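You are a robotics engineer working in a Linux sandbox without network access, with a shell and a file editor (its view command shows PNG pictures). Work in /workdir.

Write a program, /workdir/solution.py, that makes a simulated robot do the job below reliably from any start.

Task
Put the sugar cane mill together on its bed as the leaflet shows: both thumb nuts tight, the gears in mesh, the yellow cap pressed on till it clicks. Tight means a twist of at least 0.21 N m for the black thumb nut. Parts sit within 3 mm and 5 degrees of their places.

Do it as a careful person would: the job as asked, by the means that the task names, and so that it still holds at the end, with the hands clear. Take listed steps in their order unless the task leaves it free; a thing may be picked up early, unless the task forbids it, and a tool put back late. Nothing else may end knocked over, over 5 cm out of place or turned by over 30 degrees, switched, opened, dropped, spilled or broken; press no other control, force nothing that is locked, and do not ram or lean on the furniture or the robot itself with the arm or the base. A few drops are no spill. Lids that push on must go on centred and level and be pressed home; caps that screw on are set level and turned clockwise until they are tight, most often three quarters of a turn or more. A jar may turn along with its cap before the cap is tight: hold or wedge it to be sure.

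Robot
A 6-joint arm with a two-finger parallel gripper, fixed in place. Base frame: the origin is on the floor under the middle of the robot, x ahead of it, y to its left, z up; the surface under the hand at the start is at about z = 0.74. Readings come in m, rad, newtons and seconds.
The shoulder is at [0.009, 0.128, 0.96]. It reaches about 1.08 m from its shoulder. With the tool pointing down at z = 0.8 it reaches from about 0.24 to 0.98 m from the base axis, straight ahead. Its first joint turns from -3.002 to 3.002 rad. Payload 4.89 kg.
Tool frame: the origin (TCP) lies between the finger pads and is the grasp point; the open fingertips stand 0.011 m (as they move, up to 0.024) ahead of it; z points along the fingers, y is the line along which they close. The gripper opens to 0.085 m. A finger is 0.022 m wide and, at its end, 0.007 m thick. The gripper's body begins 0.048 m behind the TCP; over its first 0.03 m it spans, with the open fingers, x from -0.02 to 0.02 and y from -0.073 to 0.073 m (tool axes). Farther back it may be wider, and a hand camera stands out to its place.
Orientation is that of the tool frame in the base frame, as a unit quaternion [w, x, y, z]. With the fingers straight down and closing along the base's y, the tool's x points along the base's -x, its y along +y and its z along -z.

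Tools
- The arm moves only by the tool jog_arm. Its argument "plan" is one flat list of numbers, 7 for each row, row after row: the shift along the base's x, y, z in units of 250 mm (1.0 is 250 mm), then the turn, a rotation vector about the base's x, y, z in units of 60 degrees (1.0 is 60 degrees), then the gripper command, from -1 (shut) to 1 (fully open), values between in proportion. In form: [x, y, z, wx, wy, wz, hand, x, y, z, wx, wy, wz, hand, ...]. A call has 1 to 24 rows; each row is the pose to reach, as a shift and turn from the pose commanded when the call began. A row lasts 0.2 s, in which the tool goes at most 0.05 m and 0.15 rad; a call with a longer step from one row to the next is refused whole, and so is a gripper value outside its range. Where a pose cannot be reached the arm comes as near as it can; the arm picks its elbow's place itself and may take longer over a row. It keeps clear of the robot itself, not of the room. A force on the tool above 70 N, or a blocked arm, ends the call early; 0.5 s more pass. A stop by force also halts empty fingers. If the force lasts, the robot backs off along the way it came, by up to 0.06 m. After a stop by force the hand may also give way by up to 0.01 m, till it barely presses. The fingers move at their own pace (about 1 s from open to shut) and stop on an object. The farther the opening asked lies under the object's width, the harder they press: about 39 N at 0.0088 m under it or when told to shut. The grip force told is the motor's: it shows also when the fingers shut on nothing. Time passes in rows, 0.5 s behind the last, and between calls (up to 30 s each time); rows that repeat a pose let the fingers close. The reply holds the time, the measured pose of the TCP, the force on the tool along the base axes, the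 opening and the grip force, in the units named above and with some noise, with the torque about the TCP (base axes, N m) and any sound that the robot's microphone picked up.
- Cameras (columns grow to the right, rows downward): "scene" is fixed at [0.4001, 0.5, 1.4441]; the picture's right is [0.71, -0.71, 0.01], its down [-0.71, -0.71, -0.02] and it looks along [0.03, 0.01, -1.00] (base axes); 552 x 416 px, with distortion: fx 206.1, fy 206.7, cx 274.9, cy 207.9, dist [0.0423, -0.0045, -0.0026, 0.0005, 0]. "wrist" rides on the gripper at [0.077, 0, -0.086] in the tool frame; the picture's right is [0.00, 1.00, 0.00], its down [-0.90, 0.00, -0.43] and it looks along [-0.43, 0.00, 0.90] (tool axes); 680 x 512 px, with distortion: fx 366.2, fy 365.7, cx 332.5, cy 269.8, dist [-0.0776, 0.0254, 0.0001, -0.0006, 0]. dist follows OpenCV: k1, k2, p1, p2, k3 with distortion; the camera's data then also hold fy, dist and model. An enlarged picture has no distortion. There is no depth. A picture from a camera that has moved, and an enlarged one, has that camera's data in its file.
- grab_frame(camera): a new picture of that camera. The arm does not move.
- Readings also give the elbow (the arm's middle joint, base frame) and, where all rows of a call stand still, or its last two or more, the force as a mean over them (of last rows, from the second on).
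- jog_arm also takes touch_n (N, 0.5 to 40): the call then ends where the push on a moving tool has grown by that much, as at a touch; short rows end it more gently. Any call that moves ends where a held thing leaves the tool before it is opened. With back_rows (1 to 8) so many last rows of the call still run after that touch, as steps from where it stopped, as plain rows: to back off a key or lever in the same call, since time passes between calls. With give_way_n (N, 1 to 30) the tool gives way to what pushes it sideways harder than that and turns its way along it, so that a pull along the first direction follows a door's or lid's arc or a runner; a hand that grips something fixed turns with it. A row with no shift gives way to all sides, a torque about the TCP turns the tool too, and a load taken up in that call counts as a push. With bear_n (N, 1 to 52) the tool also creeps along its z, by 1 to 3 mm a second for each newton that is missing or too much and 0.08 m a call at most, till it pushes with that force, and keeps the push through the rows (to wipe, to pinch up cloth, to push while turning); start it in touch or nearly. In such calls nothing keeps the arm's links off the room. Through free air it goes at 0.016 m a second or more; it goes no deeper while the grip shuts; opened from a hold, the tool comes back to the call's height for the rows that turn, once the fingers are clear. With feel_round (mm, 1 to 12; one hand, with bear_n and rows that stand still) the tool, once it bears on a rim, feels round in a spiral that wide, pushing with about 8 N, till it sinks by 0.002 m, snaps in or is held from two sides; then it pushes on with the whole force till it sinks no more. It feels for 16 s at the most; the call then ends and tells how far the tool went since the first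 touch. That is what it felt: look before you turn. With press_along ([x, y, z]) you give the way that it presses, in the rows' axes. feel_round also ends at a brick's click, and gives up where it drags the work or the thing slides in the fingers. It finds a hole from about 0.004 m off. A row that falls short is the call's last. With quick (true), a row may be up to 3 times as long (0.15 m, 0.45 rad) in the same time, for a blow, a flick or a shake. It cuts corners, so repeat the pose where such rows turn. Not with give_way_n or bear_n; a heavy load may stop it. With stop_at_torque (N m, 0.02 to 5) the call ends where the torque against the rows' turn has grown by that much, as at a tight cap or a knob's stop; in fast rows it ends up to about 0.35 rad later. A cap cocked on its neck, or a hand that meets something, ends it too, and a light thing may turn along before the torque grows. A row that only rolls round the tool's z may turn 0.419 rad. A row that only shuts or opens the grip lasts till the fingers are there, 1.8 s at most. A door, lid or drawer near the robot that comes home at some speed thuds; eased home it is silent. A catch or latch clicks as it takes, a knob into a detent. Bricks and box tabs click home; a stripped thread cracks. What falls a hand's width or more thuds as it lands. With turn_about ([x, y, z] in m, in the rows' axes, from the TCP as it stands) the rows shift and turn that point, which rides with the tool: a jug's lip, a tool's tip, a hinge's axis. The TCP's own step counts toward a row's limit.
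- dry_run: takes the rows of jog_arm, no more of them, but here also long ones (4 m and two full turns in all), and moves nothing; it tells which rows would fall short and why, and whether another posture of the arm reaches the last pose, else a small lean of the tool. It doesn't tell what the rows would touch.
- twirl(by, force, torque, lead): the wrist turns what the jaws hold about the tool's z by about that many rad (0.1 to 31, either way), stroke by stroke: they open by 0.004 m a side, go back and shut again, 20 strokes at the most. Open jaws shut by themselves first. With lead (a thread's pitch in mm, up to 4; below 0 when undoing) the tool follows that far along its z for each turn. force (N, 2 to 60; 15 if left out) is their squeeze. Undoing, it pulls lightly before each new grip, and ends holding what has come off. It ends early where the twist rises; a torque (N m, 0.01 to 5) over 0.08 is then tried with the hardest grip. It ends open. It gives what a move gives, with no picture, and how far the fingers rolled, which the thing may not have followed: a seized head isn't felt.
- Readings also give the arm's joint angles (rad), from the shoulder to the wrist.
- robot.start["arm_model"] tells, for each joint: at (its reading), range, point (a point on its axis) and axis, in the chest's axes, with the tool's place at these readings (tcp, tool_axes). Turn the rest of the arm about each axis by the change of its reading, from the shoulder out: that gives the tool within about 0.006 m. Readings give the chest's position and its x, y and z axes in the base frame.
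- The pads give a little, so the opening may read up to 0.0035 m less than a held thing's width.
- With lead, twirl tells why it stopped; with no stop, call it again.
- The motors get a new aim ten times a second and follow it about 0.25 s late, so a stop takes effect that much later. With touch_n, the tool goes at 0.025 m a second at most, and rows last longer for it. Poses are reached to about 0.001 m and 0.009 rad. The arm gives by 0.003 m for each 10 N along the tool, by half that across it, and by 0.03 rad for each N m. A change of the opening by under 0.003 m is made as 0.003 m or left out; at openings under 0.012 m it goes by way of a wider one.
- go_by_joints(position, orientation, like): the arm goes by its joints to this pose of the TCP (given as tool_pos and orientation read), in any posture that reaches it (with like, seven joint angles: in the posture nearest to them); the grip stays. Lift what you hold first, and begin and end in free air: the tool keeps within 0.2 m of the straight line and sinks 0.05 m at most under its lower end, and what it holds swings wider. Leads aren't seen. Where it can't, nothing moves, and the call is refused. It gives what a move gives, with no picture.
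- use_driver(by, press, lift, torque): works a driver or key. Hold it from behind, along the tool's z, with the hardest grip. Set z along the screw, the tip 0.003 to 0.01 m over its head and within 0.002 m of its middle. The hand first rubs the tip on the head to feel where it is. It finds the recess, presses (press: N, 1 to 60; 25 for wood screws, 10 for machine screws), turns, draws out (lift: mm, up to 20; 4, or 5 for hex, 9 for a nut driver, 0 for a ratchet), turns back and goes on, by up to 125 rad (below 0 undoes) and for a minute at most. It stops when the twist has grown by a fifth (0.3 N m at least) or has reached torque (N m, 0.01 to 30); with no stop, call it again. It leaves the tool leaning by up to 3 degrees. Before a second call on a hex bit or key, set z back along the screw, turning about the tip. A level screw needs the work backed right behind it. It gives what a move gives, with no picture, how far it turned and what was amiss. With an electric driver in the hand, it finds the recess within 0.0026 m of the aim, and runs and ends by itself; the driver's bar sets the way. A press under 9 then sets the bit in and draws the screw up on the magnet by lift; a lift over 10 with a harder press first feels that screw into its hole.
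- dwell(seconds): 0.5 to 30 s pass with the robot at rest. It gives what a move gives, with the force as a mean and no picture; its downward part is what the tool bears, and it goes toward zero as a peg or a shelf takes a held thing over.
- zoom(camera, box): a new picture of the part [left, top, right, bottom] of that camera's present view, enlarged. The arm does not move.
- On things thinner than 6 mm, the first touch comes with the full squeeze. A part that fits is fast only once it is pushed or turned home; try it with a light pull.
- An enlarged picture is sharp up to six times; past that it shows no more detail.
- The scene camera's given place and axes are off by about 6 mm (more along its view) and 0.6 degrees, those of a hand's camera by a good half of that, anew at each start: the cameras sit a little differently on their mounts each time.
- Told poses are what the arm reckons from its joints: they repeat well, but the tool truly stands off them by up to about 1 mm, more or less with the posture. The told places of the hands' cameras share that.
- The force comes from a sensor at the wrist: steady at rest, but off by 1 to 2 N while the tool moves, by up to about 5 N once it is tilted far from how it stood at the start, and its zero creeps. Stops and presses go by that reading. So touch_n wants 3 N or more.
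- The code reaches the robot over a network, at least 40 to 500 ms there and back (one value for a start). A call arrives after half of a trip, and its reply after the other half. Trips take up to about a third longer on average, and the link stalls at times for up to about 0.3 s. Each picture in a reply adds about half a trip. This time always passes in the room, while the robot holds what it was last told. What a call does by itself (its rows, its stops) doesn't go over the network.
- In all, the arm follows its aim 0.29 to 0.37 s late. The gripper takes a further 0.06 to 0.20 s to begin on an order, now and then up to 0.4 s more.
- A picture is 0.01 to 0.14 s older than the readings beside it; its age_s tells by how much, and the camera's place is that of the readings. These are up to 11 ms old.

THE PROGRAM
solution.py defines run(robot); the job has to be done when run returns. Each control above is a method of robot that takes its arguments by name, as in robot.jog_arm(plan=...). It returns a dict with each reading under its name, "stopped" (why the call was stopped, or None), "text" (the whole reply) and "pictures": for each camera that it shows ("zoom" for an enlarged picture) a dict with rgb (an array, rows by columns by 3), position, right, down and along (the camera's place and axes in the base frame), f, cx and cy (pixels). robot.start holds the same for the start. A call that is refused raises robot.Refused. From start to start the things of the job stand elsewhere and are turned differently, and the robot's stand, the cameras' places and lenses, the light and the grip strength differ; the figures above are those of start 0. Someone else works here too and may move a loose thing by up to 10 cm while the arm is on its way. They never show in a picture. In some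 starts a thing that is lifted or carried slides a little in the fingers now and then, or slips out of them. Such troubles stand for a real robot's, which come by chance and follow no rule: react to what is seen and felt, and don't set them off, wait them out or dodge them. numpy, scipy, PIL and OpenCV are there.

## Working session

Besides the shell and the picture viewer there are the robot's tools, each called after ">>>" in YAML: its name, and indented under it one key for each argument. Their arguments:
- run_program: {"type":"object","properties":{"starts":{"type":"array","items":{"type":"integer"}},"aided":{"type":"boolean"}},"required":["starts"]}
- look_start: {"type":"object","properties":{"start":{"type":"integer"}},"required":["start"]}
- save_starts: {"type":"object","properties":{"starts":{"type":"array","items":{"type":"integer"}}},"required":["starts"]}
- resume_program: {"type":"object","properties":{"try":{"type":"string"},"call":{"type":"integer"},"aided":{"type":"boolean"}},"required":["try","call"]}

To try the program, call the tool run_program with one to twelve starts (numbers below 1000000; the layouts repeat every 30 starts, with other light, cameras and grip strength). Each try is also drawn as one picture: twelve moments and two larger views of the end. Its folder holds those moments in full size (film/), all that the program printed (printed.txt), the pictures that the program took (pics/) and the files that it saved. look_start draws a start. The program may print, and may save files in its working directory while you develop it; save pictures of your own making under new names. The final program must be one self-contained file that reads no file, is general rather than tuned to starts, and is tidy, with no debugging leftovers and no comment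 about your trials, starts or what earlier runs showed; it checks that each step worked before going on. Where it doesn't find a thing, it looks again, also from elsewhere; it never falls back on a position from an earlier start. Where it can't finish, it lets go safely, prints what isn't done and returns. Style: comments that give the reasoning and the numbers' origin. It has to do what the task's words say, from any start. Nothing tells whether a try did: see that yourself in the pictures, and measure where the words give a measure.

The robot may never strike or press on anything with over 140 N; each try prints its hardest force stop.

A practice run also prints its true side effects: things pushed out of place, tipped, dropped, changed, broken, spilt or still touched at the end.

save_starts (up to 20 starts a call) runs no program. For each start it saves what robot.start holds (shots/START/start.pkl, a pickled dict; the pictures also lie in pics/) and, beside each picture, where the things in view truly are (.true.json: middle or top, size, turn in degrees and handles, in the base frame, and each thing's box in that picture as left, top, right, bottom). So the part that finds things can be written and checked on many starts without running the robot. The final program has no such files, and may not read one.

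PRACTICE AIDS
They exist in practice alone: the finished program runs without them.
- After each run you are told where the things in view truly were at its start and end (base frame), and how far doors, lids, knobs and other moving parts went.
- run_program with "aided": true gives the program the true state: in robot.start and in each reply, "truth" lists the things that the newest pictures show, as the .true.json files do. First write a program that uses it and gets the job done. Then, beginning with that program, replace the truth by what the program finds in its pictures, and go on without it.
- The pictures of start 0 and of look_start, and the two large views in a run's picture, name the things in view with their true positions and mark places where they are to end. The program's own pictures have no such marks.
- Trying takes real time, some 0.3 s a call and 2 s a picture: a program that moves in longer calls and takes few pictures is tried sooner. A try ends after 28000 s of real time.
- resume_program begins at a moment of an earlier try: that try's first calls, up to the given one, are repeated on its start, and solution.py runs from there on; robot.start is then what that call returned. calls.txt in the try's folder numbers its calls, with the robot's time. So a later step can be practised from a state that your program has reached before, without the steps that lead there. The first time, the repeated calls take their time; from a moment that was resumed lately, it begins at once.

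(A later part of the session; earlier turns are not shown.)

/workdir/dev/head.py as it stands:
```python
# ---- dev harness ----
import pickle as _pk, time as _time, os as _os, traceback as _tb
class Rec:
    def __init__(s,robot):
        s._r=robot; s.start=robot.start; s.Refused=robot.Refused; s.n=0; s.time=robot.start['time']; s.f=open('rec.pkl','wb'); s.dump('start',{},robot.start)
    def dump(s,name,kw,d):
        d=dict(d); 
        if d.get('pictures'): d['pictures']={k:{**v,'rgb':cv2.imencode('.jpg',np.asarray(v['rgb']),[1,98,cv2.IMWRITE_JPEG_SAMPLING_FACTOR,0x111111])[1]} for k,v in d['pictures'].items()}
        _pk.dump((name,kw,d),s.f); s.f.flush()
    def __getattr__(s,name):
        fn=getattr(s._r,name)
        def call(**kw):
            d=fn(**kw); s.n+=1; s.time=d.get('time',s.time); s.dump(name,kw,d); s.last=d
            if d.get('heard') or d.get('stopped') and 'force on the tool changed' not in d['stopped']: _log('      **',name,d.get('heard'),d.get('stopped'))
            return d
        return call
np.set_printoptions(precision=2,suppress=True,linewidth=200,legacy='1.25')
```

```bash
cd /workdir && ls && wc -l src/* && cat dev/build.sh && cat src/10_geometry* src/20_models*
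```

```text
__pycache__
dev
pics
runs
shots
solution.py
src
start0
   281 src/10_geometry.py
   168 src/20_models.py
   182 src/30_vision.py
   148 src/40_arm.py
   167 src/50_find.py
   137 src/60_scene.py
   343 src/70_plan.py
   167 src/80_look.py
   355 src/90_job.py
  1948 total
#!/bin/bash
# build.sh TAIL : dev build; build.sh final : the real program
cd /workdir
cat src/*.py > dev/lib.py
if [ "$1" = final ]; then cp dev/lib.py solution.py; else cat dev/lib.py dev/head.py "$@" > solution.py; fi
python3 -m py_compile solution.py
"""Put the sugar cane mill together as its leaflet shows.

The hand camera is calibrated on the bed and the fingers, and the table is surveyed. Then
each part in turn is looked at, taken with a grasp that clears its neighbours, measured in
the fingers, lowered onto its place by feel, let go and looked at again.

Lengths are in metres and angles in radians, except in the tables of shapes (millimetres).
A pose is a 4 x 4 matrix. The parts' sizes were measured in close-up pictures.
"""
import itertools
from functools import cached_property, lru_cache
from operator import itemgetter

import cv2
import numpy as np
from scipy.optimize import least_squares
from scipy.spatial import cKDTree
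from scipy.spatial.transform import Rotation

MM = 0.001
DEG = np.pi / 180
UP = np.array([0.0, 0.0, 1.0])
first = itemgetter(0)


class Setback(Exception):
    """A step did not work; looking again and repeating it may."""


class GiveUp(Exception):
    """The job cannot be finished."""


# ---------------------------------------------------------------------------- poses

def frame(axes=np.eye(3), origin=(0, 0, 0)):
    pose = np.eye(4)
    pose[:3, :3], pose[:3, 3] = axes, origin
    return pose


def shift(x=0.0, y=0.0, z=0.0):
    return frame(origin=(x, y, z))


def turn(x=0.0, y=0.0, z=0.0):
    """The pose that is turned by this rotation vector."""
    return frame(Rotation.from_rotvec([x, y, z]).as_matrix())


def twist(six):
    return shift(*six[:3]) @ turn(*six[3:6])


def inverse(pose):
    return frame(pose[:3, :3].T, -pose[:3, :3].T @ pose[:3, 3])


def carry(pose, points):
    """Points given in a pose's own axes, in the axes that the pose is given in."""
    return np.asarray(points, float) @ pose[:3, :3].T + pose[:3, 3]


def turn_between(start, end):
    return Rotation.from_matrix(end[:3, :3] @ start[:3, :3].T).as_rotvec()


def swing(source, target):
    """The shortest rotation vector that turns one unit vector into another."""
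    axis = np.cross(source, target)
    size = np.linalg.norm(axis)
    return axis / max(size, 1e-12) * np.arctan2(size, np.dot(source, target))


def turned(pose, rotation):
    """A pose turned about its own origin by a rotation vector in the outer axes."""
    return frame(turn(*rotation)[:3, :3] @ pose[:3, :3], pose[:3, 3])


def raised(pose, height):
    return shift(z=height) @ pose


def heading(vector):
    return np.arctan2(vector[1], vector[0])


def wrap(angle, period=2 * np.pi):
    return (angle + period / 2) % period - period / 2


def lean(axis):
    """The angle between an axis and the vertical, up or down."""
    return np.arccos(min(1.0, abs(axis[2])))


def upright(pose):
    return pose[2, 2] > np.cos(8 * DEG)


def about(point, rotation):
    return shift(*point) @ turn(*rotation) @ shift(*-point)


def six_of(pose):
    """The shift and the rotation vector that `twist` makes into this pose."""
    return np.r_[pose[:3, 3], Rotation.from_matrix(pose[:3, :3]).as_rotvec()]


def apart(one, other):
    return np.linalg.norm(one[:3, 3] - other[:3, 3])


def between(start, end, share, roll=None):
    """A pose on the straight way between two: it tips the shortest way and rolls about its z."""
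    tip = swing(start[:3, 2], end[:3, 2])
    shortest = turn_between(turned(start, tip), end) @ end[:3, 2]
    roll = shortest if roll is None else roll + wrap(shortest - roll)
    return shift(*(end[:3, 3] - start[:3, 3]) * share) @ turned(start, tip * share) @ turn(z=roll * share)


def hand_down(yaw, pitch=0.0):
    """Fingers down, the camera looking towards `yaw`; a positive pitch makes it look steeper."""
    return turn(z=yaw) @ turn(y=np.pi + pitch)


# ---------------------------------------------------------------------------- shapes

def spaced(low, high, step):
    return np.linspace(low, high, int(np.ceil(abs(high - low) / step)) + 1)


def ring_edge(radius, z, x, y, step):
    """Edge samples, each a point and the edge's direction there."""
    count = int(np.clip(2 * np.pi * radius / step, 12, 72))
    angle = (np.arange(count) + 0.5) * 2 * np.pi / count
    cos, sin = np.cos(angle), np.sin(angle)
    return np.c_[x + radius * cos, y + radius * sin, z + 0 * cos, -sin, cos, 0 * cos]


def line_edge(start, end, step):
    along = np.subtract(end, start)
    length = np.linalg.norm(along)
    count = int(np.clip(length / step, 1, 30))
    share = (np.arange(count)[:, None] + 0.5) / count
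    return np.c_[start + share * along, np.tile(along / length, (count, 1))]


def outline(corners):
    return list(zip(corners, corners[1:] + corners[:1]))


def box_lines(x0, x1, y0, y1, z0, z1):
    low, high = ([(x0, y0, z), (x1, y0, z), (x1, y1, z), (x0, y1, z)] for z in (z0, z1))
    return outline(low) + outline(high) + list(zip(low, high))


def drum_table(drums):
    return np.array([(*drum, 0, 0)[:5] for drum in drums], float).reshape(-1, 5) * MM


class Shape:
    """A rigid thing made of upright drums and boxes, with the edges that a camera sees of it.

    drums: (radius, low, high, x, y); boxes: (x0, x1, y0, y1, z0, z1); rims: (radius, z, x, y)
    of holes; lines: pairs of points. Plain drums and boxes hide things but show no edges.
    `hull` stands in for the shape where room is reckoned.
    """

    def __init__(self, drums=(), boxes=(), rims=(), lines=(), plain_drums=(), plain_boxes=(), hull=None):
        self.walls = drum_table(drums)
        self.drums = drum_table([*drums, *plain_drums])
        self.boxes = np.array([*boxes, *plain_boxes], float).reshape(-1, 6) * MM
        self.rings = [np.array((*rim, 0, 0)[:4]) * MM for rim in rims]
        self.rings += [(r, z, x, y) for r, low, high, x, y in self.walls for z in (low, high)]
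        self.lines = np.array([*lines, *(line for box in boxes for line in box_lines(*box))], float) * MM
        self.hull = hull or self
        self._fixed_edges = {}

    def edges(self, eye, step):
        """Samples of the edges and drum outlines that can be seen from `eye`."""
        grade = round(np.log(step) * 3)
        if grade not in self._fixed_edges:
            self._fixed_edges[grade] = np.vstack([ring_edge(*ring, step) for ring in self.rings]
                                                 + [line_edge(*line, step) for line in self.lines])
        found = [self._fixed_edges[grade]]
        for radius, low, high, x, y in self.walls:
            away = eye[:2] - (x, y)
            if np.linalg.norm(away) > radius:
                half = np.arccos(radius / np.linalg.norm(away))
                for angle in (heading(away) - half, heading(away) + half):
                    foot = np.array([x + radius * np.cos(angle), y + radius * np.sin(angle), 0])
                    found.append(line_edge(foot + low * UP, foot + high * UP, step))
        found = np.vstack(found)
        return found[~self.hides(found[:, :3], eye)]

    def hides(self, points, eye, grown=-0.15 * MM):
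        """Which points lie behind the thing; it is shrunk a little so as not to hide its own skin."""
        ray = eye - points
        ray = np.where(np.abs(ray) < 1e-9, 1e-9, ray)
        cuts = [(self.boxes[:, None, k::2] + side * grown - points) / ray for k, side in ((0, -1), (1, 1))]
        enter, leave = np.minimum(*cuts).max(2), np.maximum(*cuts).min(2)
        hidden = (np.maximum(enter, 0) < np.minimum(leave, 1)).any(0)
        flat = (ray[:, :2] ** 2).sum(1)
        for radius, low, high, x, y in self.drums:
            off = points[:, :2] - (x, y)
            middle = -(off * ray[:, :2]).sum(1) / flat
            half = middle ** 2 - ((off ** 2).sum(1) - (radius + grown) ** 2) / flat
            half = np.sqrt(np.maximum(half, 0))
            cuts = (low - grown - points[:, 2]) / ray[:, 2], (high + grown - points[:, 2]) / ray[:, 2]
            enter = np.maximum(middle - half, np.minimum(*cuts))
            leave = np.minimum(middle + half, np.maximum(*cuts))
            hidden |= np.maximum(enter, 0) < np.minimum(leave, 1)
        return hidden

    def distance(self, points):
        """Signed distances from points to the hull."""
        outs = [np.maximum(box[0::2] - points, points - box[1::2]).T for box in self.hull.boxes]
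        outs += [(np.hypot(points[:, 0] - x, points[:, 1] - y) - radius,
                  np.maximum(low - points[:, 2], points[:, 2] - high), np.full(len(points), -1.0))
                 for radius, low, high, x, y in self.hull.drums]
        outs = np.array(outs)
        return (np.sqrt((np.maximum(outs, 0) ** 2).sum(1)) + np.minimum(outs.max(1), 0)).min(0)

    @cached_property
    def corners(self):
        """The extreme points of the hull's solids."""
        boxes = [list(itertools.product(*box.reshape(3, 2))) for box in self.hull.boxes]
        drums = [ring_edge(r, z, x, y, r / 4)[:, :3] for r, *ends, x, y in self.hull.drums for z in ends]
        return np.vstack(boxes + drums)

    @cached_property
    def clouds(self):
        """Points on each solid of the hull, closer together than a finger is thick unless it is large."""
        clouds = []
        for box in self.hull.boxes:
            sides = [spaced(a, b, max(3.5 * MM, (b - a) / 50)) for a, b in box.reshape(3, 2)]
            grid = np.stack(np.meshgrid(*sides), -1).reshape(-1, 3)
            clouds.append(grid[(np.isclose(grid, box[0::2]) | np.isclose(grid, box[1::2])).any(1)])
        for radius, low, high, x, y in self.hull.drums:
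            rings = [(radius, z) for z in spaced(low, high, 3.5 * MM)]
            rings += [(r, z) for r in spaced(0, radius, 5 * MM)[:-1] for z in (low, high)]
            clouds.append(np.vstack([ring_edge(r, z, x, y, 3.5 * MM)[:, :3] for r, z in rings]))
        return clouds

    @cached_property
    def skin(self):
        return np.vstack(self.clouds)

    @cached_property
    def middle(self):
        return (self.corners.min(0) + self.corners.max(0)) / 2

    @cached_property
    def size(self):
        """The radius of a ball round the middle that holds it."""
        return np.linalg.norm(self.corners - self.middle, axis=1).max()


class Thing:
    """A shape at a pose; `kind` is set for the loose things that are found by their colour."""

    def __init__(self, shape, pose, kind=None):
        self.shape, self.pose, self.kind = shape, pose, kind

    @property
    def skin(self):
        return carry(self.pose, self.shape.skin)

    @property
    def middle(self):
        return carry(self.pose, self.shape.middle)

    def distance(self, points):
        return self.shape.distance(carry(inverse(self.pose), points))

    def hides(self, points, eye, grown):
        back = inverse(self.pose)
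        return self.shape.hides(carry(back, points), carry(back, eye), grown)


# ---------------------------------------------------------------------------- the mill

# The bed's axes: the origin is the middle bush hole in the bed's floor, x runs along the row
# of holes (to the right as the leaflet draws it) and y points away from the spout.
TABLE_NOMINAL = 0.74
FLOOR_HEIGHT = 34 * MM
TABLE_XS, TABLE_YS = (-0.65, 0.65), (-0.27, 0.43)      # the table that the bed is bolted to
ROLLER_XS = (0, -50, 50)
STUD_XS = (-105, 105)
DRAIN_Y = -52
BED_RIMS = [(9.55, 0, x, 0) for x in ROLLER_XS] + [(15.6, 0, 0, DRAIN_Y)]
BED_WALLS = [(-130, 130, -80, -76, 0, 5), (-130, 130, 41, 45, 0, 5),
             (-130, -126, -80, 45, 0, 5), (126, 130, -80, 45, 0, 5)]
BED_SOLIDS = BED_WALLS + [
    (-130, 130, -80, 45, -20, 0),
    (-128, -98, -70, 37, -34, -20), (98, 128, -70, 37, -34, -20),       # feet
    (-154, -128, -13, 13, -34, -26), (128, 154, -13, 13, -34, -26),     # bolted tabs
    (-5, 5, -101, -80, -20, -7)]                                        # spout
STUDS = [(3.9, 0, 100, x, 0) for x in STUD_XS]
BED_HOLES = Shape(rims=BED_RIMS, plain_drums=STUDS, plain_boxes=BED_WALLS)
BED = Shape(rims=BED_RIMS, plain_drums=STUDS, plain_boxes=BED_SOLIDS,
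            lines=outline([(-130, -80, 5), (130, -80, 5), (130, 45, 5), (-130, 45, 5)]))

# The leaflet's board: y runs up its face, which leans back from its foot on the table.
LEAFLET_SLOPE = 62 * DEG
LEAFLET = Shape(plain_boxes=[(-210, 210, 0, 330, -4, 0)],
                lines=outline([(-210, 0, 0), (210, 0, 0), (210, 330, 0), (-210, 330, 0)]))


def square(side, z):
    half = side / 2
    return outline([(half, half, z), (-half, half, z), (-half, -half, z), (half, -half, z)])


def teeth(z):
    """The flanks and tips of a gear's twelve teeth, four of which face the flats of its bore."""
    tooth = [(20, -2.7, z), (24.5, -2.5, z), (28, -1.1, z), (28, 1.1, z), (24.5, 2.5, z), (20, 2.7, z)]
    rows = [carry(turn(z=k * 30 * DEG), tooth) for k in range(12)]
    return [pair for row in rows for pair in zip(row, row[1:])]


def bevelled(radius, low, high, bevel=0.5):
    """A drum with both rims broken, as two drums."""
    return [(radius, low + bevel, high - bevel), (radius - bevel, low, high)]


def roller(square_top, pin=(), lines=()):
    """A roller from the tip of its journal: body, round neck, square shaft and the king's pin."""
    return Shape(drums=[(5, 2, 16), *bevelled(22.7, 16, 76, 0.8), (6, 76, 87), *pin], plain_drums=[(3.5, 0, 2)],
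                 boxes=[(-4.2, 4.2, -4.2, 4.2, 87, square_top)], lines=lines)


def ring_marks(radius, *heights):
    return [(radius * np.cos(a), radius * np.sin(a), z) for z in heights for a in np.arange(8) * np.pi / 4]


class Kind:
    """A sort of loose thing. Its own z is its axis as it is fitted, measured from its underside.

    marks: points within it that show the first of its colours from any side; bare: points that do
    not, which tell it from a shadow. period: the turn about z that leaves it looking the same (0 if it is
    round). holds: (x, low, high, width) of upright stretches that the fingers can pinch.
    tilts: how it may stand when it is laid out; upsets: how else it may lie after a fall.
    """

    def __init__(self, name, count, shape, colours, marks, holds=(), period=0, tilts=(0,), upsets=(), bare=()):
        self.name, self.count, self.shape, self.colours, self.holds = name, count, shape, colours.split(), holds
        self.marks, self.bare, self.period = np.array(marks, float) * MM, np.reshape(bare, (-1, 3)) * MM, period * DEG
        self.tilts, self.upsets = ([np.multiply(t if np.ndim(t) else (0, t, 0), DEG) for t in some]
                                   for some in (tilts, upsets))
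        self.core = self.marks.mean(0)
        self.radius = np.linalg.norm((shape.skin - self.core)[:, :2], axis=1).max()

    def resting(self, tilt, level):
        """Its pose on a level surface, turned by the rotation vector `tilt`, with its core above the origin."""
        pose = turn(*tilt) @ shift(*-self.core)
        return raised(pose, level - carry(pose, self.shape.skin)[:, 2].min())

    def at(self, pose):
        return Thing(self.shape, pose, self)


# A roller stands on a narrow tip, so it may have toppled, or lean on something.
ROLLER = dict(marks=ring_marks(17, 20, 45, 70), holds=[(0, 16, 76, 46)], period=90, tilts=(0, 90, 75, 60, 45, 30))
SIDE = Kind("side roller", 2, roller(104, lines=square(5.4, 108)), "wood", **ROLLER)
KING = Kind("king roller", 1, roller(121, [(3.7, 121, 132)]), "dark shade", **ROLLER)
RACK = Kind("rack", 1, Shape(boxes=[(-144, 144, -34, 34, 0, 20)],
                             rims=[(15.6, 20, 109, 0)] + [(5.6, 20, x, 0) for x in (39, -35, -109)]),
            "wood", [(x, y, 18) for x in (-138, -70, 0, 70, 138) for y in (-28, 28)], period=360)
PLATE = Kind("top plate", 1, Shape(boxes=[(-122, 122, -22, 22, 0, 10)],
                                   rims=[(6.5, 10, x, 0) for x in ROLLER_XS] + [(4.7, 10, x, 0) for x in STUD_XS]),
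             "green", [(x, y, 8) for x in (-118, -75, -25, 25, 75, 118) for y in (-17, 17)],
             [(x, 0, 10, 44) for x in (0, -15, 15, -45, 45, -75, 75, -110, 110)], 180)
GEAR = Kind("gear", 3, Shape(drums=[(12, 10, 22)], plain_drums=[(20, 0, 10)],
                             lines=teeth(10) + square(9.2, 22) + square(9.2, 0),
                             hull=Shape(drums=[(28, 0, 10), (12, 10, 22)])),
            "red", ring_marks(18, 8), [(0, 10, 22, 24)], 90, upsets=(180, 143))
CRANK = Kind("crank", 1, Shape(drums=[(12.5, 0, 12)], boxes=[(10, 118, -8, 8, 3, 11)], lines=square(9.2, 12),
                               plain_drums=[(10.5, 11, 53, 110, 0), (7, 53, 58, 110, 0)], rims=[(9.5, 55, 110, 0)]),
             "wood dark shade", np.add(ring_marks(6, 25, 45), (110, 0, 0)),
             [(x, 3, 11, 16) for x in (50, 35, 65, 76)] + [(110, 30, 52, 22)], 360, upsets=((90, 0, 0), (-90, 0, 0)))
BUSH = Kind("bush", 3, Shape(drums=[(9, 0, 12), *bevelled(14, 12, 20)], rims=[(5.4, 20), (5.4, 0)]),
            "yellow", ring_marks(11, 17), [(0, 12, 20, 28)], upsets=(180, 90, 68))
CAP = Kind("cap", 1, Shape(drums=[(11, 0, 11)], rims=[(10.7, 13), (4, 0)],
                           plain_drums=[(10.7, 11, 13), (9.5, 13, 14.3), (6, 14.3, 15.7)]),
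           "yellow", ring_marks(7, 9) + [(0, 0, 9)], [(0, 0, 13, 22)], upsets=(180, 90))
NUT = Kind("thumb nut", 2, Shape(drums=bevelled(14.8, 3, 15), plain_drums=[(11, 0, 3)], rims=[(4.2, 15), (4.2, 0)]),
           "dark shade", ring_marks(11, 11), [(0, 3, 15, 30)], upsets=(180, 90), bare=ring_marks(26, 8))
STRAINER = Kind("strainer", 1, Shape(drums=[(15, 0, 12), *bevelled(19, 12, 21)], rims=[(13, 21)]),
                "shade", ring_marks(8, 18), [(0, 12, 21, 38)], upsets=(180, 90, 72), bare=ring_marks(16, 21))
PILLAR = Kind("pillar", 2, Shape(drums=bevelled(11, 0, 70), rims=[(4.4, 70), (4.4, 0)]),
              "shade", ring_marks(2, 70), [(0, 0, 70, 22)], upsets=(90,), bare=ring_marks(8, 70))
# Large and plainly coloured things first, so that their holes and shadows are accounted for.
KINDS = [RACK, PLATE, GEAR, SIDE, KING, CRANK, BUSH, CAP, NUT, STRAINER, PILLAR]
# Squares, whose turn shows only in a close-up, and the steps in which it is open to doubt.
SQUARES = {SIDE: (Shape(boxes=[(-4.2, 4.2, -4.2, 4.2, 87, 104)]), 2 * DEG),
           KING: (Shape(boxes=[(-4.2, 4.2, -4.2, 4.2, 87, 121)]), 2 * DEG),
           GEAR: (Shape(lines=square(9.2, 22), hull=Shape(drums=[(12, 21, 22)])), 30 * DEG)}

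# The leaflet's steps in their order: the part, its seat in the bed's axes, its turn there, and the
# height above the seat at which it first meets a hole or a shaft. With a tooth of the king's gear
# pointing along the row, the side gears mesh when they stand half a tooth (15 degrees) round.
STEPS = ([(STRAINER, (0, DRAIN_Y, -12), 0, 12)]
         + [(BUSH, (x, 0, -12), 0, 12) for x in ROLLER_XS]
         + [(KING, (0, 0, -8), 0, 16)] + [(SIDE, (x, 0, -8), 15, 16) for x in ROLLER_XS[1:]]
         + [(PILLAR, (x, 0, 0), 0, 100) for x in STUD_XS]
         + [(PLATE, (0, 0, 70), 0, 55)]
         + [(NUT, (x, 0, 80), 0, 20) for x in STUD_XS]
         + [(GEAR, (0, 0, 80), 0, 45)] + [(GEAR, (x, 0, 80), 15, 21) for x in ROLLER_XS[1:]]
         + [(CRANK, (0, 0, 102), 0, 23), (CAP, (0, 0, 115), 0, 10)])


# ---------------------------------------------------------------------------- the hand

# Where the hand camera is meant to sit in the tool's axes: right, down, along and place.
CAMERA_TILT = 25.5 * DEG
MOUNT = shift(0.077, 0, -0.086) @ turn(y=-CAMERA_TILT) @ turn(z=np.pi / 2)
FULL_OPENING = 0.085
# Crisp edges of the wide open fingers: their bevels, their pads and their ends.
FINGER_EDGES = np.vstack([line_edge(np.multiply(a, (1, side, 1)) * MM, np.multiply(b, (1, side, 1)) * MM, 0.7 * MM)
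                          for side in (1, -1) for a, b in [
                              ((11, 44.37, 4), (11, 44.37, -21)), ((11, 49.54, 4), (11, 49.54, -21)),
                              ((11, 44.6, 7.45), (11, 48.6, 7.45)), ((-11, 42.93, 3), (-11, 42.93, -19)),
                              ((-5, 42.6, 10.15), (5, 42.6, 10.15))]])


def fingertip(opening):
    """How far the tips stand ahead of the TCP: 10.3 mm when open, then on the arc of a 57 mm link."""
    return (np.sqrt(57.2 ** 2 - (opening / MM / 2 - 5.3) ** 2) - 33.0) * MM


@lru_cache(64)
def hand_shape(opening, whole=True):
    """The gripper in the tool's axes; if `whole`, with its camera and the wrist."""
    pad, tip = opening / MM / 2, fingertip(opening) / MM
    finger = [(-11, 11, pad, pad + 7, tip - 38, tip),
              (-8, 8, pad + 7, pad + 13, tip - 38, tip - 6),
              (-19.5, 19.5, pad + 1, pad + 16, tip - 52, tip - 37),
              (-14, 14, pad + 16, pad + 34, tip - 60, tip - 42),
              (-14, 14, pad + 20, max(50, pad + 34), tip - 72, tip - 55),
              (-19.5, 19.5, max(pad - 12, 3), pad + 12, tip - 68, tip - 50)]
    other = [(x0, x1, -y1, -y0, z0, z1) for x0, x1, y0, y1, z0, z1 in finger]
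    body = [(-19.5, 19.5, -30, 30, -100, -48), (-19.5, 19.5, -72, 72, -98, tip - 68)]
    fittings = [(-56, -30, -14, 14, -123, -83), (30, 70, -8, 8, -128, -102), (62, 99, -15, 15, -117, -81)]
    wrist = [(39, -190, -99), (60, -300, -190)]
    return Shape(plain_boxes=finger + other + body + fittings * whole, plain_drums=wrist * whole)
```

```bash
cd /workdir && cat src/90_job*
```

```text
# ---------------------------------------------------------------------------- the job

MOST_GOES = 10                            # at one step, counting those that only move a part out or aside
THREAD_PITCH = 1.25 * MM                  # of the studs, which are M8
NUT_TORQUE = 0.3                          # N m: well over the 0.21 asked, far under what strips M8
FREE_ABOVE = {NUT: 7.5 * MM, CAP: 1 * MM}               # where a part meets its thread or its catch
SWAY = {GEAR: 12 * DEG, CRANK: 8 * DEG, PLATE: 1 * DEG}     # turns that find a square, a tooth gap or the studs


class Hold:
    """A part in the fingers; `pose` is its pose in the tool's axes."""

    def __init__(self, arm, plan):
        self.arm, self.part, self.grasp = arm, plan.part, plan.grasp
        # The pads centre the part and square it up; the rest of the hand's small miss remains.
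        miss = six_of(inverse(arm.pose) @ self.part.pose @ self.grasp.tool)
        self.pose = twist(miss * (1, 0, 1, 0, 1, 0)) @ inverse(self.grasp.tool)
        # The part has not been lifted yet, so what the camera makes of it now tells the camera's bias.
        self.seen = self.sight(self.pose, 1 * MM, 0)[1]

    @property
    def thing(self):
        return self.part.kind.at(self.arm.pose @ self.pose)

    def height(self, goal):
        return self.thing.pose[2, 3] - goal[2, 3]

    def sight(self, guess, slide, tilt):
        """The agreement and pose in the tool of the part, which may have slid and tilted so far between the pads."""
        arm, shape = self.arm, self.part.shape
        pads = shift(z=self.grasp.tip - 8 * MM)
        view = arm.picture(carry(arm.pose @ guess, shape.middle), 0.03 + 3 * shape.size)
        poses = [arm.pose @ pads @ turn(y=angle) @ inverse(pads) @ guess for angle in spaced(-tilt, tilt, 2 * DEG)]
        offsets = offsets_within(slide, 0.5 * MM)[:, (0, 2, 1)] @ arm.pose[:3, :3].T
        pose = search([view], shape, poses, offsets, blur=2.5)[1]
        pose = fit([view], shape, pose, [2 * MM, 0.3 * MM, 2 * MM, 0.005, 0.04, 0.04 if self.part.kind is GEAR else 0.003],
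                   arm.pose @ pads, widths=(5, 3, 2, 1))
        return search([view], shape, [pose])[0], inverse(arm.pose) @ pose

    def follow_slide(self):
        """Allow for how the part has slid in the fingers since it was last seen."""
        score, seen = self.sight(self.seen, 10 * MM, 16 * DEG)
        change = seen @ inverse(self.seen)
        corners = carry(self.seen, self.part.shape.corners)
        DEBUG("in hand", 0, score, change)
        if score < CHANCE:
            raise Setback(f"the {self.part.kind.name} was not seen in the fingers")
        # Smaller changes are within what the picture can tell, and what a chamfer makes up for.
        if np.linalg.norm(carry(change, corners) - corners, axis=1).max() > 1.2 * MM:
            self.pose, self.seen = change @ self.pose, seen


class Job:
    """Carries out the leaflet's steps in their order, going at each again until it is seen to be done."""

    def __init__(self, robot):
        self.robot, self.arm = robot, Arm(robot)
        self.lookout = Lookout(self.arm)
        self.places, self.hold = [], None
        self.lost_at = None         # where a part left the fingers

    @property
    def scene(self):
        return self.lookout.scene

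    def persist(self, name, go):
        """Repeat `go` until it reports success, looking from another side after each setback."""
        for _ in range(MOST_GOES):
            try:
                self.clear_hand()
                if go():
                    self.lookout.bearing = 0.0
                    return
            except (Setback, self.robot.Refused) as setback:
                print(f"{name}: {setback}")
                self.lookout.bearing = next(self.lookout.bearings)
        raise GiveUp(f"{name}: no success in {MOST_GOES} goes")

    def set_up(self):
        self.lookout.set_up()
        self.places = [Place(self.scene.bed.pose, *step) for step in STEPS]
        return True

    def assemble(self):
        self.persist("finding the mill", self.set_up)
        self.persist("clearing round the bed", self.clear_ground)
        for place in self.places:
            self.persist(place.kind.name, lambda: self.go_at(place))

    # -- one step

    def go_at(self, place):
        """One go at a step, or at moving a part so that the next go can take it; whether the step is done."""
        kind, part = place.kind, None
        if place.tried and self.scene.missing(kind):
            middle = carry(place.pose, kind.shape.middle)
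            part = self.lookout.on_place(place, self.lookout.look(
                middle, 0.28, 0.07 + 2.4 * kind.shape.size, self.lookout.bearing, part=kind.at(place.pose)))
            if self.approve(place, part):
                return True
        if part:
            plan = self.in_place(place, fitting_grasps(kind), part.pose[2, 3] - place.pose[2, 3])
            self.grip(plan)
            self.hold = Hold(self.arm, plan)
        else:
            if place.tried and kind in (GEAR, CRANK):
                self.square_up(place)
            plan = self.plan_for(place)
            if plan is None:
                return False
            self.take(plan)
            self.bring(place, plan.goal)
        if not self.lower(place, plan.goal):
            self.bring(place, plan.goal)
            if not self.lower(place, plan.goal):
                raise Setback("it would not go down to its seat")
        if kind is NUT:
            place.fastened = self.tighten(plan.goal)
        if kind is CAP:
            place.fastened = self.press_home()
        self.let_go(6 * MM, 0.03)
        self.arm.set_opening(FULL_OPENING)
        view = self.arm.picture(carry(place.pose, kind.shape.middle), 0.05 + 2.4 * kind.shape.size)
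        if not self.approve(place, self.lookout.on_place(place, view)):
            raise Setback("it was not seen to be home" if place.fastened else "it is not fast")
        return True

    def approve(self, place, part):
        """Count a step as done if its part is fastened and was seen within the 3 mm allowed."""
        place.done = bool(part and place.fastened and apart(part.pose, place.pose) < 2.5 * MM)
        if place.done:
            self.scene.fitted.append(place.kind.at(frame(part.pose[:3, :3], place.pose[:3, 3])))
            self.lost_at = None
        return place.done

    def plan_for(self, place):
        """The plan to fit a part that has just been looked at; None if something had to be moved first."""
        scene, kind = self.scene, place.kind
        if scene.missing(kind) and (place.tried or not any(part.kind is kind for part in scene.loose)) or self.lost_at is not None:
            near, self.lost_at = self.lost_at, None
            self.lookout.take_stock(near, fallen=near is not None or place.tried)
        parts = sorted((part for part in scene.loose if part.kind is kind), key=lambda part: apart(part.pose, place.pose))
        if not parts:
            raise Setback("none was found")
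        part = next((part for part in parts if len(parts) > 1 and Planner(self.arm, scene, part).fitting(place)), parts[0])
        if not self.lookout.inspect(part):
            raise Setback("it is no longer where it was")
        for least in (TIGHT, 0.2 * MM):
            plan = Planner(self.arm, scene, part, least).fitting(place)
            if plan or self.make_way(part, least):
                return plan
        raise Setback("there is no room to take it")

    def make_way(self, part, least):
        """Stand a part up at a bare spot or, failing that, move a neighbour away; whether either could be done."""
        gaps = {other: part.distance(other.skin).min() for other in self.scene.loose if other is not part}
        for other in [part] + sorted((other for other in gaps if other.kind.holds and gaps[other] < 0.05), key=gaps.get):
            plan = Planner(self.arm, self.scene, other, least).staging()
            if plan:
                self.take(plan)
                if plan.grasp.lifts:
                    self.put_down(plan.goal)
                else:
                    self.scene.loose.append(self.let_go(7 * MM))
                return True
        return False

    def clear_ground(self):
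        """While the bed is bare, move a part that the growing mill would hem in; whether there was none left."""
        scene = self.scene
        for part in scene.loose:
            if part.kind.holds and scene.bed.distance(part.skin).min() < 0.06:
                step = max(k for k, place in enumerate(self.places) if place.kind is part.kind)
                later = Scene(scene.bed.pose)
                later.leaflet, later.fitted = scene.leaflet, [place.kind.at(place.pose) for place in self.places[:step]]
                if Planner(self.arm, later, part).fitting(self.places[step]) is None:
                    return self.lookout.inspect(part) and not self.make_way(part, TIGHT)
        return True

    def in_place(self, place, grasps, height=0.0):
        """Hover over a place, ready to pinch what stands `height` above its seat; the plan for that."""
        for grasp in grasps:
            goal = place.turned_for(self.lookout.room(), grasp)
            if goal is not None:
                plan = Plan(place.kind.at(raised(goal, height)), grasp)
                plan.goal = goal
                self.arm.set_opening(plan.opening)
                self.lookout.travel(raised(goal, max(place.mouth, height + grasp.back) + 5 * MM) @ grasp.tool)
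                return plan
        raise Setback("there is no room for the hand at its place")

    def square_up(self, place):
        """Pinch the square shaft that a gear or the crank goes on, which turns it the right way."""
        plan = self.in_place(place, [Grasp(place.kind, (0, 0, 3), 8.4, yaw) for yaw in np.arange(4) * np.pi / 2])
        self.grip(plan)
        self.arm.set_opening(plan.opening)
        self.arm.move(raised(self.arm.pose, place.mouth + 0.02), speed=0.1)

    # -- taking and letting go

    def take(self, plan):
        """Look at a loose part once more from just above it, grip it, and slide it free if need be."""
        arm, part, grasp = self.arm, plan.part, plan.grasp
        arm.set_opening(plan.opening)
        self.lookout.travel(part.pose @ grasp.tool @ shift(z=-grasp.back))
        if not self.scene.confirm(part, [arm.picture(part.middle, 0.05 + 2.4 * part.shape.size)]):
            raise Setback(f"the {part.kind.name} is no longer where it was")
        arm.move(part.pose @ grasp.tool @ shift(z=5 * MM - grasp.back), speed=0.05)
        self.grip(plan)
        self.scene.loose.remove(part)
        self.hold = Hold(arm, plan)
        if plan.slide.any() and arm.feel(plan.slide + 0.5 * MM * UP, 4 * MM, 8):
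            self.scene.loose.append(self.let_go(7 * MM))
            raise Setback(f"the {part.kind.name} would not slide free")

    def grip(self, plan):
        """Feel the way in from the hover and close; without the part's width between the pads, back out."""
        arm, width = self.arm, plan.grasp.width
        hover, tool = arm.pose, plan.part.pose @ plan.grasp.tool
        if arm.feel(tool[:3, 3] - hover[:3, 3], 3 * MM, 5) and apart(arm.pose, tool) > 2.5 * MM:
            trouble = "the fingers met something on their way in"
        else:
            # From 8.8 mm under a thing's width on, the fingers give their full squeeze.
            arm.set_opening(width - 0.01)
            if self.grips(width):
                return
            trouble = f"the fingers closed to {arm.opening / MM:.0f} mm instead of {width / MM:.0f}"
            arm.set_opening(plan.opening)
        arm.move(hover, speed=0.05)
        raise Setback(trouble)

    def grips(self, width):
        """Whether something of this width is held; the pads give by up to 3.5 mm."""
        return -3.5 * MM < self.arm.opening - width < 1.3 * MM and self.arm.squeeze > 5

    def let_go(self, wider, further=0.0):
        """Open a little and draw back along the fingers; the part as it was left."""
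        part, grasp, self.hold = self.hold.thing, self.hold.grasp, None
        self.arm.set_opening(grasp.width + wider)
        self.arm.move(self.arm.pose @ shift(z=-grasp.back - further), speed=0.08)
        return part

    def carry_over(self, goal, height):
        """Bring the held part to just over `height` above a pose, allowing for how it has slid on the way."""
        arm, hold = self.arm, self.hold
        self.lookout.travel(raised(goal, height + 0.015) @ inverse(hold.pose), [(hold.part.shape, hold.pose)])
        if not self.grips(hold.grasp.width):
            raise Setback(f"the {hold.part.kind.name} left the fingers")
        hold.follow_slide()
        arm.move(raised(goal, height + 6 * MM) @ inverse(hold.pose), speed=0.05)
        # A second, short move takes up most of what the joints fell short by.
        arm.move(shift(*(raised(goal, height + 4 * MM) - hold.thing.pose)[:3, 3]) @ arm.pose)

    def put_down(self, goal):
        self.carry_over(goal, 0.0)
        self.arm.feel(-UP * 0.012)
        self.scene.loose.append(self.let_go(0.012))

    def clear_hand(self):
        """Put down at a bare spot what a setback has left in the fingers, or note where it was lost."""
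        hold = self.hold
        if hold is None:
            return
        # A part that will not come up is caught on its place, and is safe there.
        if not self.grips(hold.grasp.width) or self.arm.feel(UP * 0.01, 2 * MM, 10):
            self.lost_at = self.let_go(7 * MM, 0.02).middle
            return
        planner = Planner(self.arm, self.scene, hold.thing)
        goal = planner.parking(hold.grasp, inverse(hold.pose))
        if goal is None:
            raise Setback(f"there is nowhere to put the {hold.part.kind.name} down")
        self.put_down(goal)

    # -- fitting

    def bring(self, place, goal):
        self.carry_over(goal, place.mouth)
        place.tried = True
        if place.room_at(self.lookout.room(), goal @ inverse(self.hold.pose), self.hold.grasp) < 0:
            raise Setback("it has slid too far in the fingers")

    def lower(self, place, goal):
        """Feel the held part down, working it in wherever it catches; whether it got to its seat.

        Every edge that a part can catch on is at least 8 mm up, so within 3 mm it is past them all.
        """
        arm, hold, rest = self.arm, self.hold, FREE_ABOVE.get(place.kind, 0.0)

        def sinks(*forces):
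            for force in forces:
                arm.feel(-UP * (hold.height(goal) - rest + 2.5 * MM), 1.5 * MM, force)
                if hold.height(goal) < rest + 3 * MM:
                    return True
            return False

        if sinks(3, 6):
            return True
        for reach in (2, 2, 4):
            if place.kind in SWAY:
                yaws = SWAY[place.kind] * np.sin(np.linspace(0, 2 * np.pi, MOST_ROWS + 1))
                arm.follow([about(hold.thing.pose[:3, 3], yaw * UP) @ arm.pose for yaw in yaws], bear_n=4)
                if sinks(4):
                    return True
            arm.jog(np.zeros((5, 6)), bear_n=8, feel_round=reach)
            if not self.grips(hold.grasp.width):
                raise Setback("it left the fingers")
            if sinks(4, 6):
                return True
        return False

    def tighten(self, goal):
        """Run the nut down; whether the twist rose to the torque. The hand follows it to 2 mm under its seat at most."""
        for _ in range(5):
            turns = (self.hold.height(goal) + 2 * MM) / THREAD_PITCH
            if turns < 0.2:
                break
            reply = self.robot.twirl(by=min(31, 2 * np.pi * turns), lead=THREAD_PITCH / MM, torque=NUT_TORQUE)
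            if "rose to the torque" in self.arm.read(reply)["text"]:
                return True
        return False

    def press_home(self):
        """Press the cap on, harder each time, until it is heard to click; whether it was."""
        self.arm.heard = ""
        for force in (12, 18, 26):
            self.arm.feel(-UP * (2 + force / 3) * MM, 0.5 * MM, force)
            if "snap" in self.arm.heard or "click" in self.arm.heard:
                return True
        return False

    def leave(self):
        """Empty the hand, if need be onto whatever is under it, and take it well above the mill."""
        for empty in (self.clear_hand, self.set_down_here):
            try:
                empty()
                self.arm.move(raised(self.arm.pose, 0.08))
                return
            except (Setback, self.robot.Refused) as setback:
                print(f"leaving: {setback}")

    def set_down_here(self):
        if self.hold:
            self.arm.feel(-UP * (self.hold.thing.skin[:, 2].min() - self.scene.level + 5 * MM), 3 * MM)
            self.let_go(7 * MM)


def run(robot):
    job = Job(robot)
    try:
        job.assemble()
    except GiveUp as reason:
        print(f"Giving up. {reason}")
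    job.leave()
    undone = [kind.name for kind, *_ in STEPS[sum(place.done for place in job.places):]]
    print("Not fitted: " + ", ".join(undone) if undone else "The mill is together: nuts tight, cap clicked on.")
```

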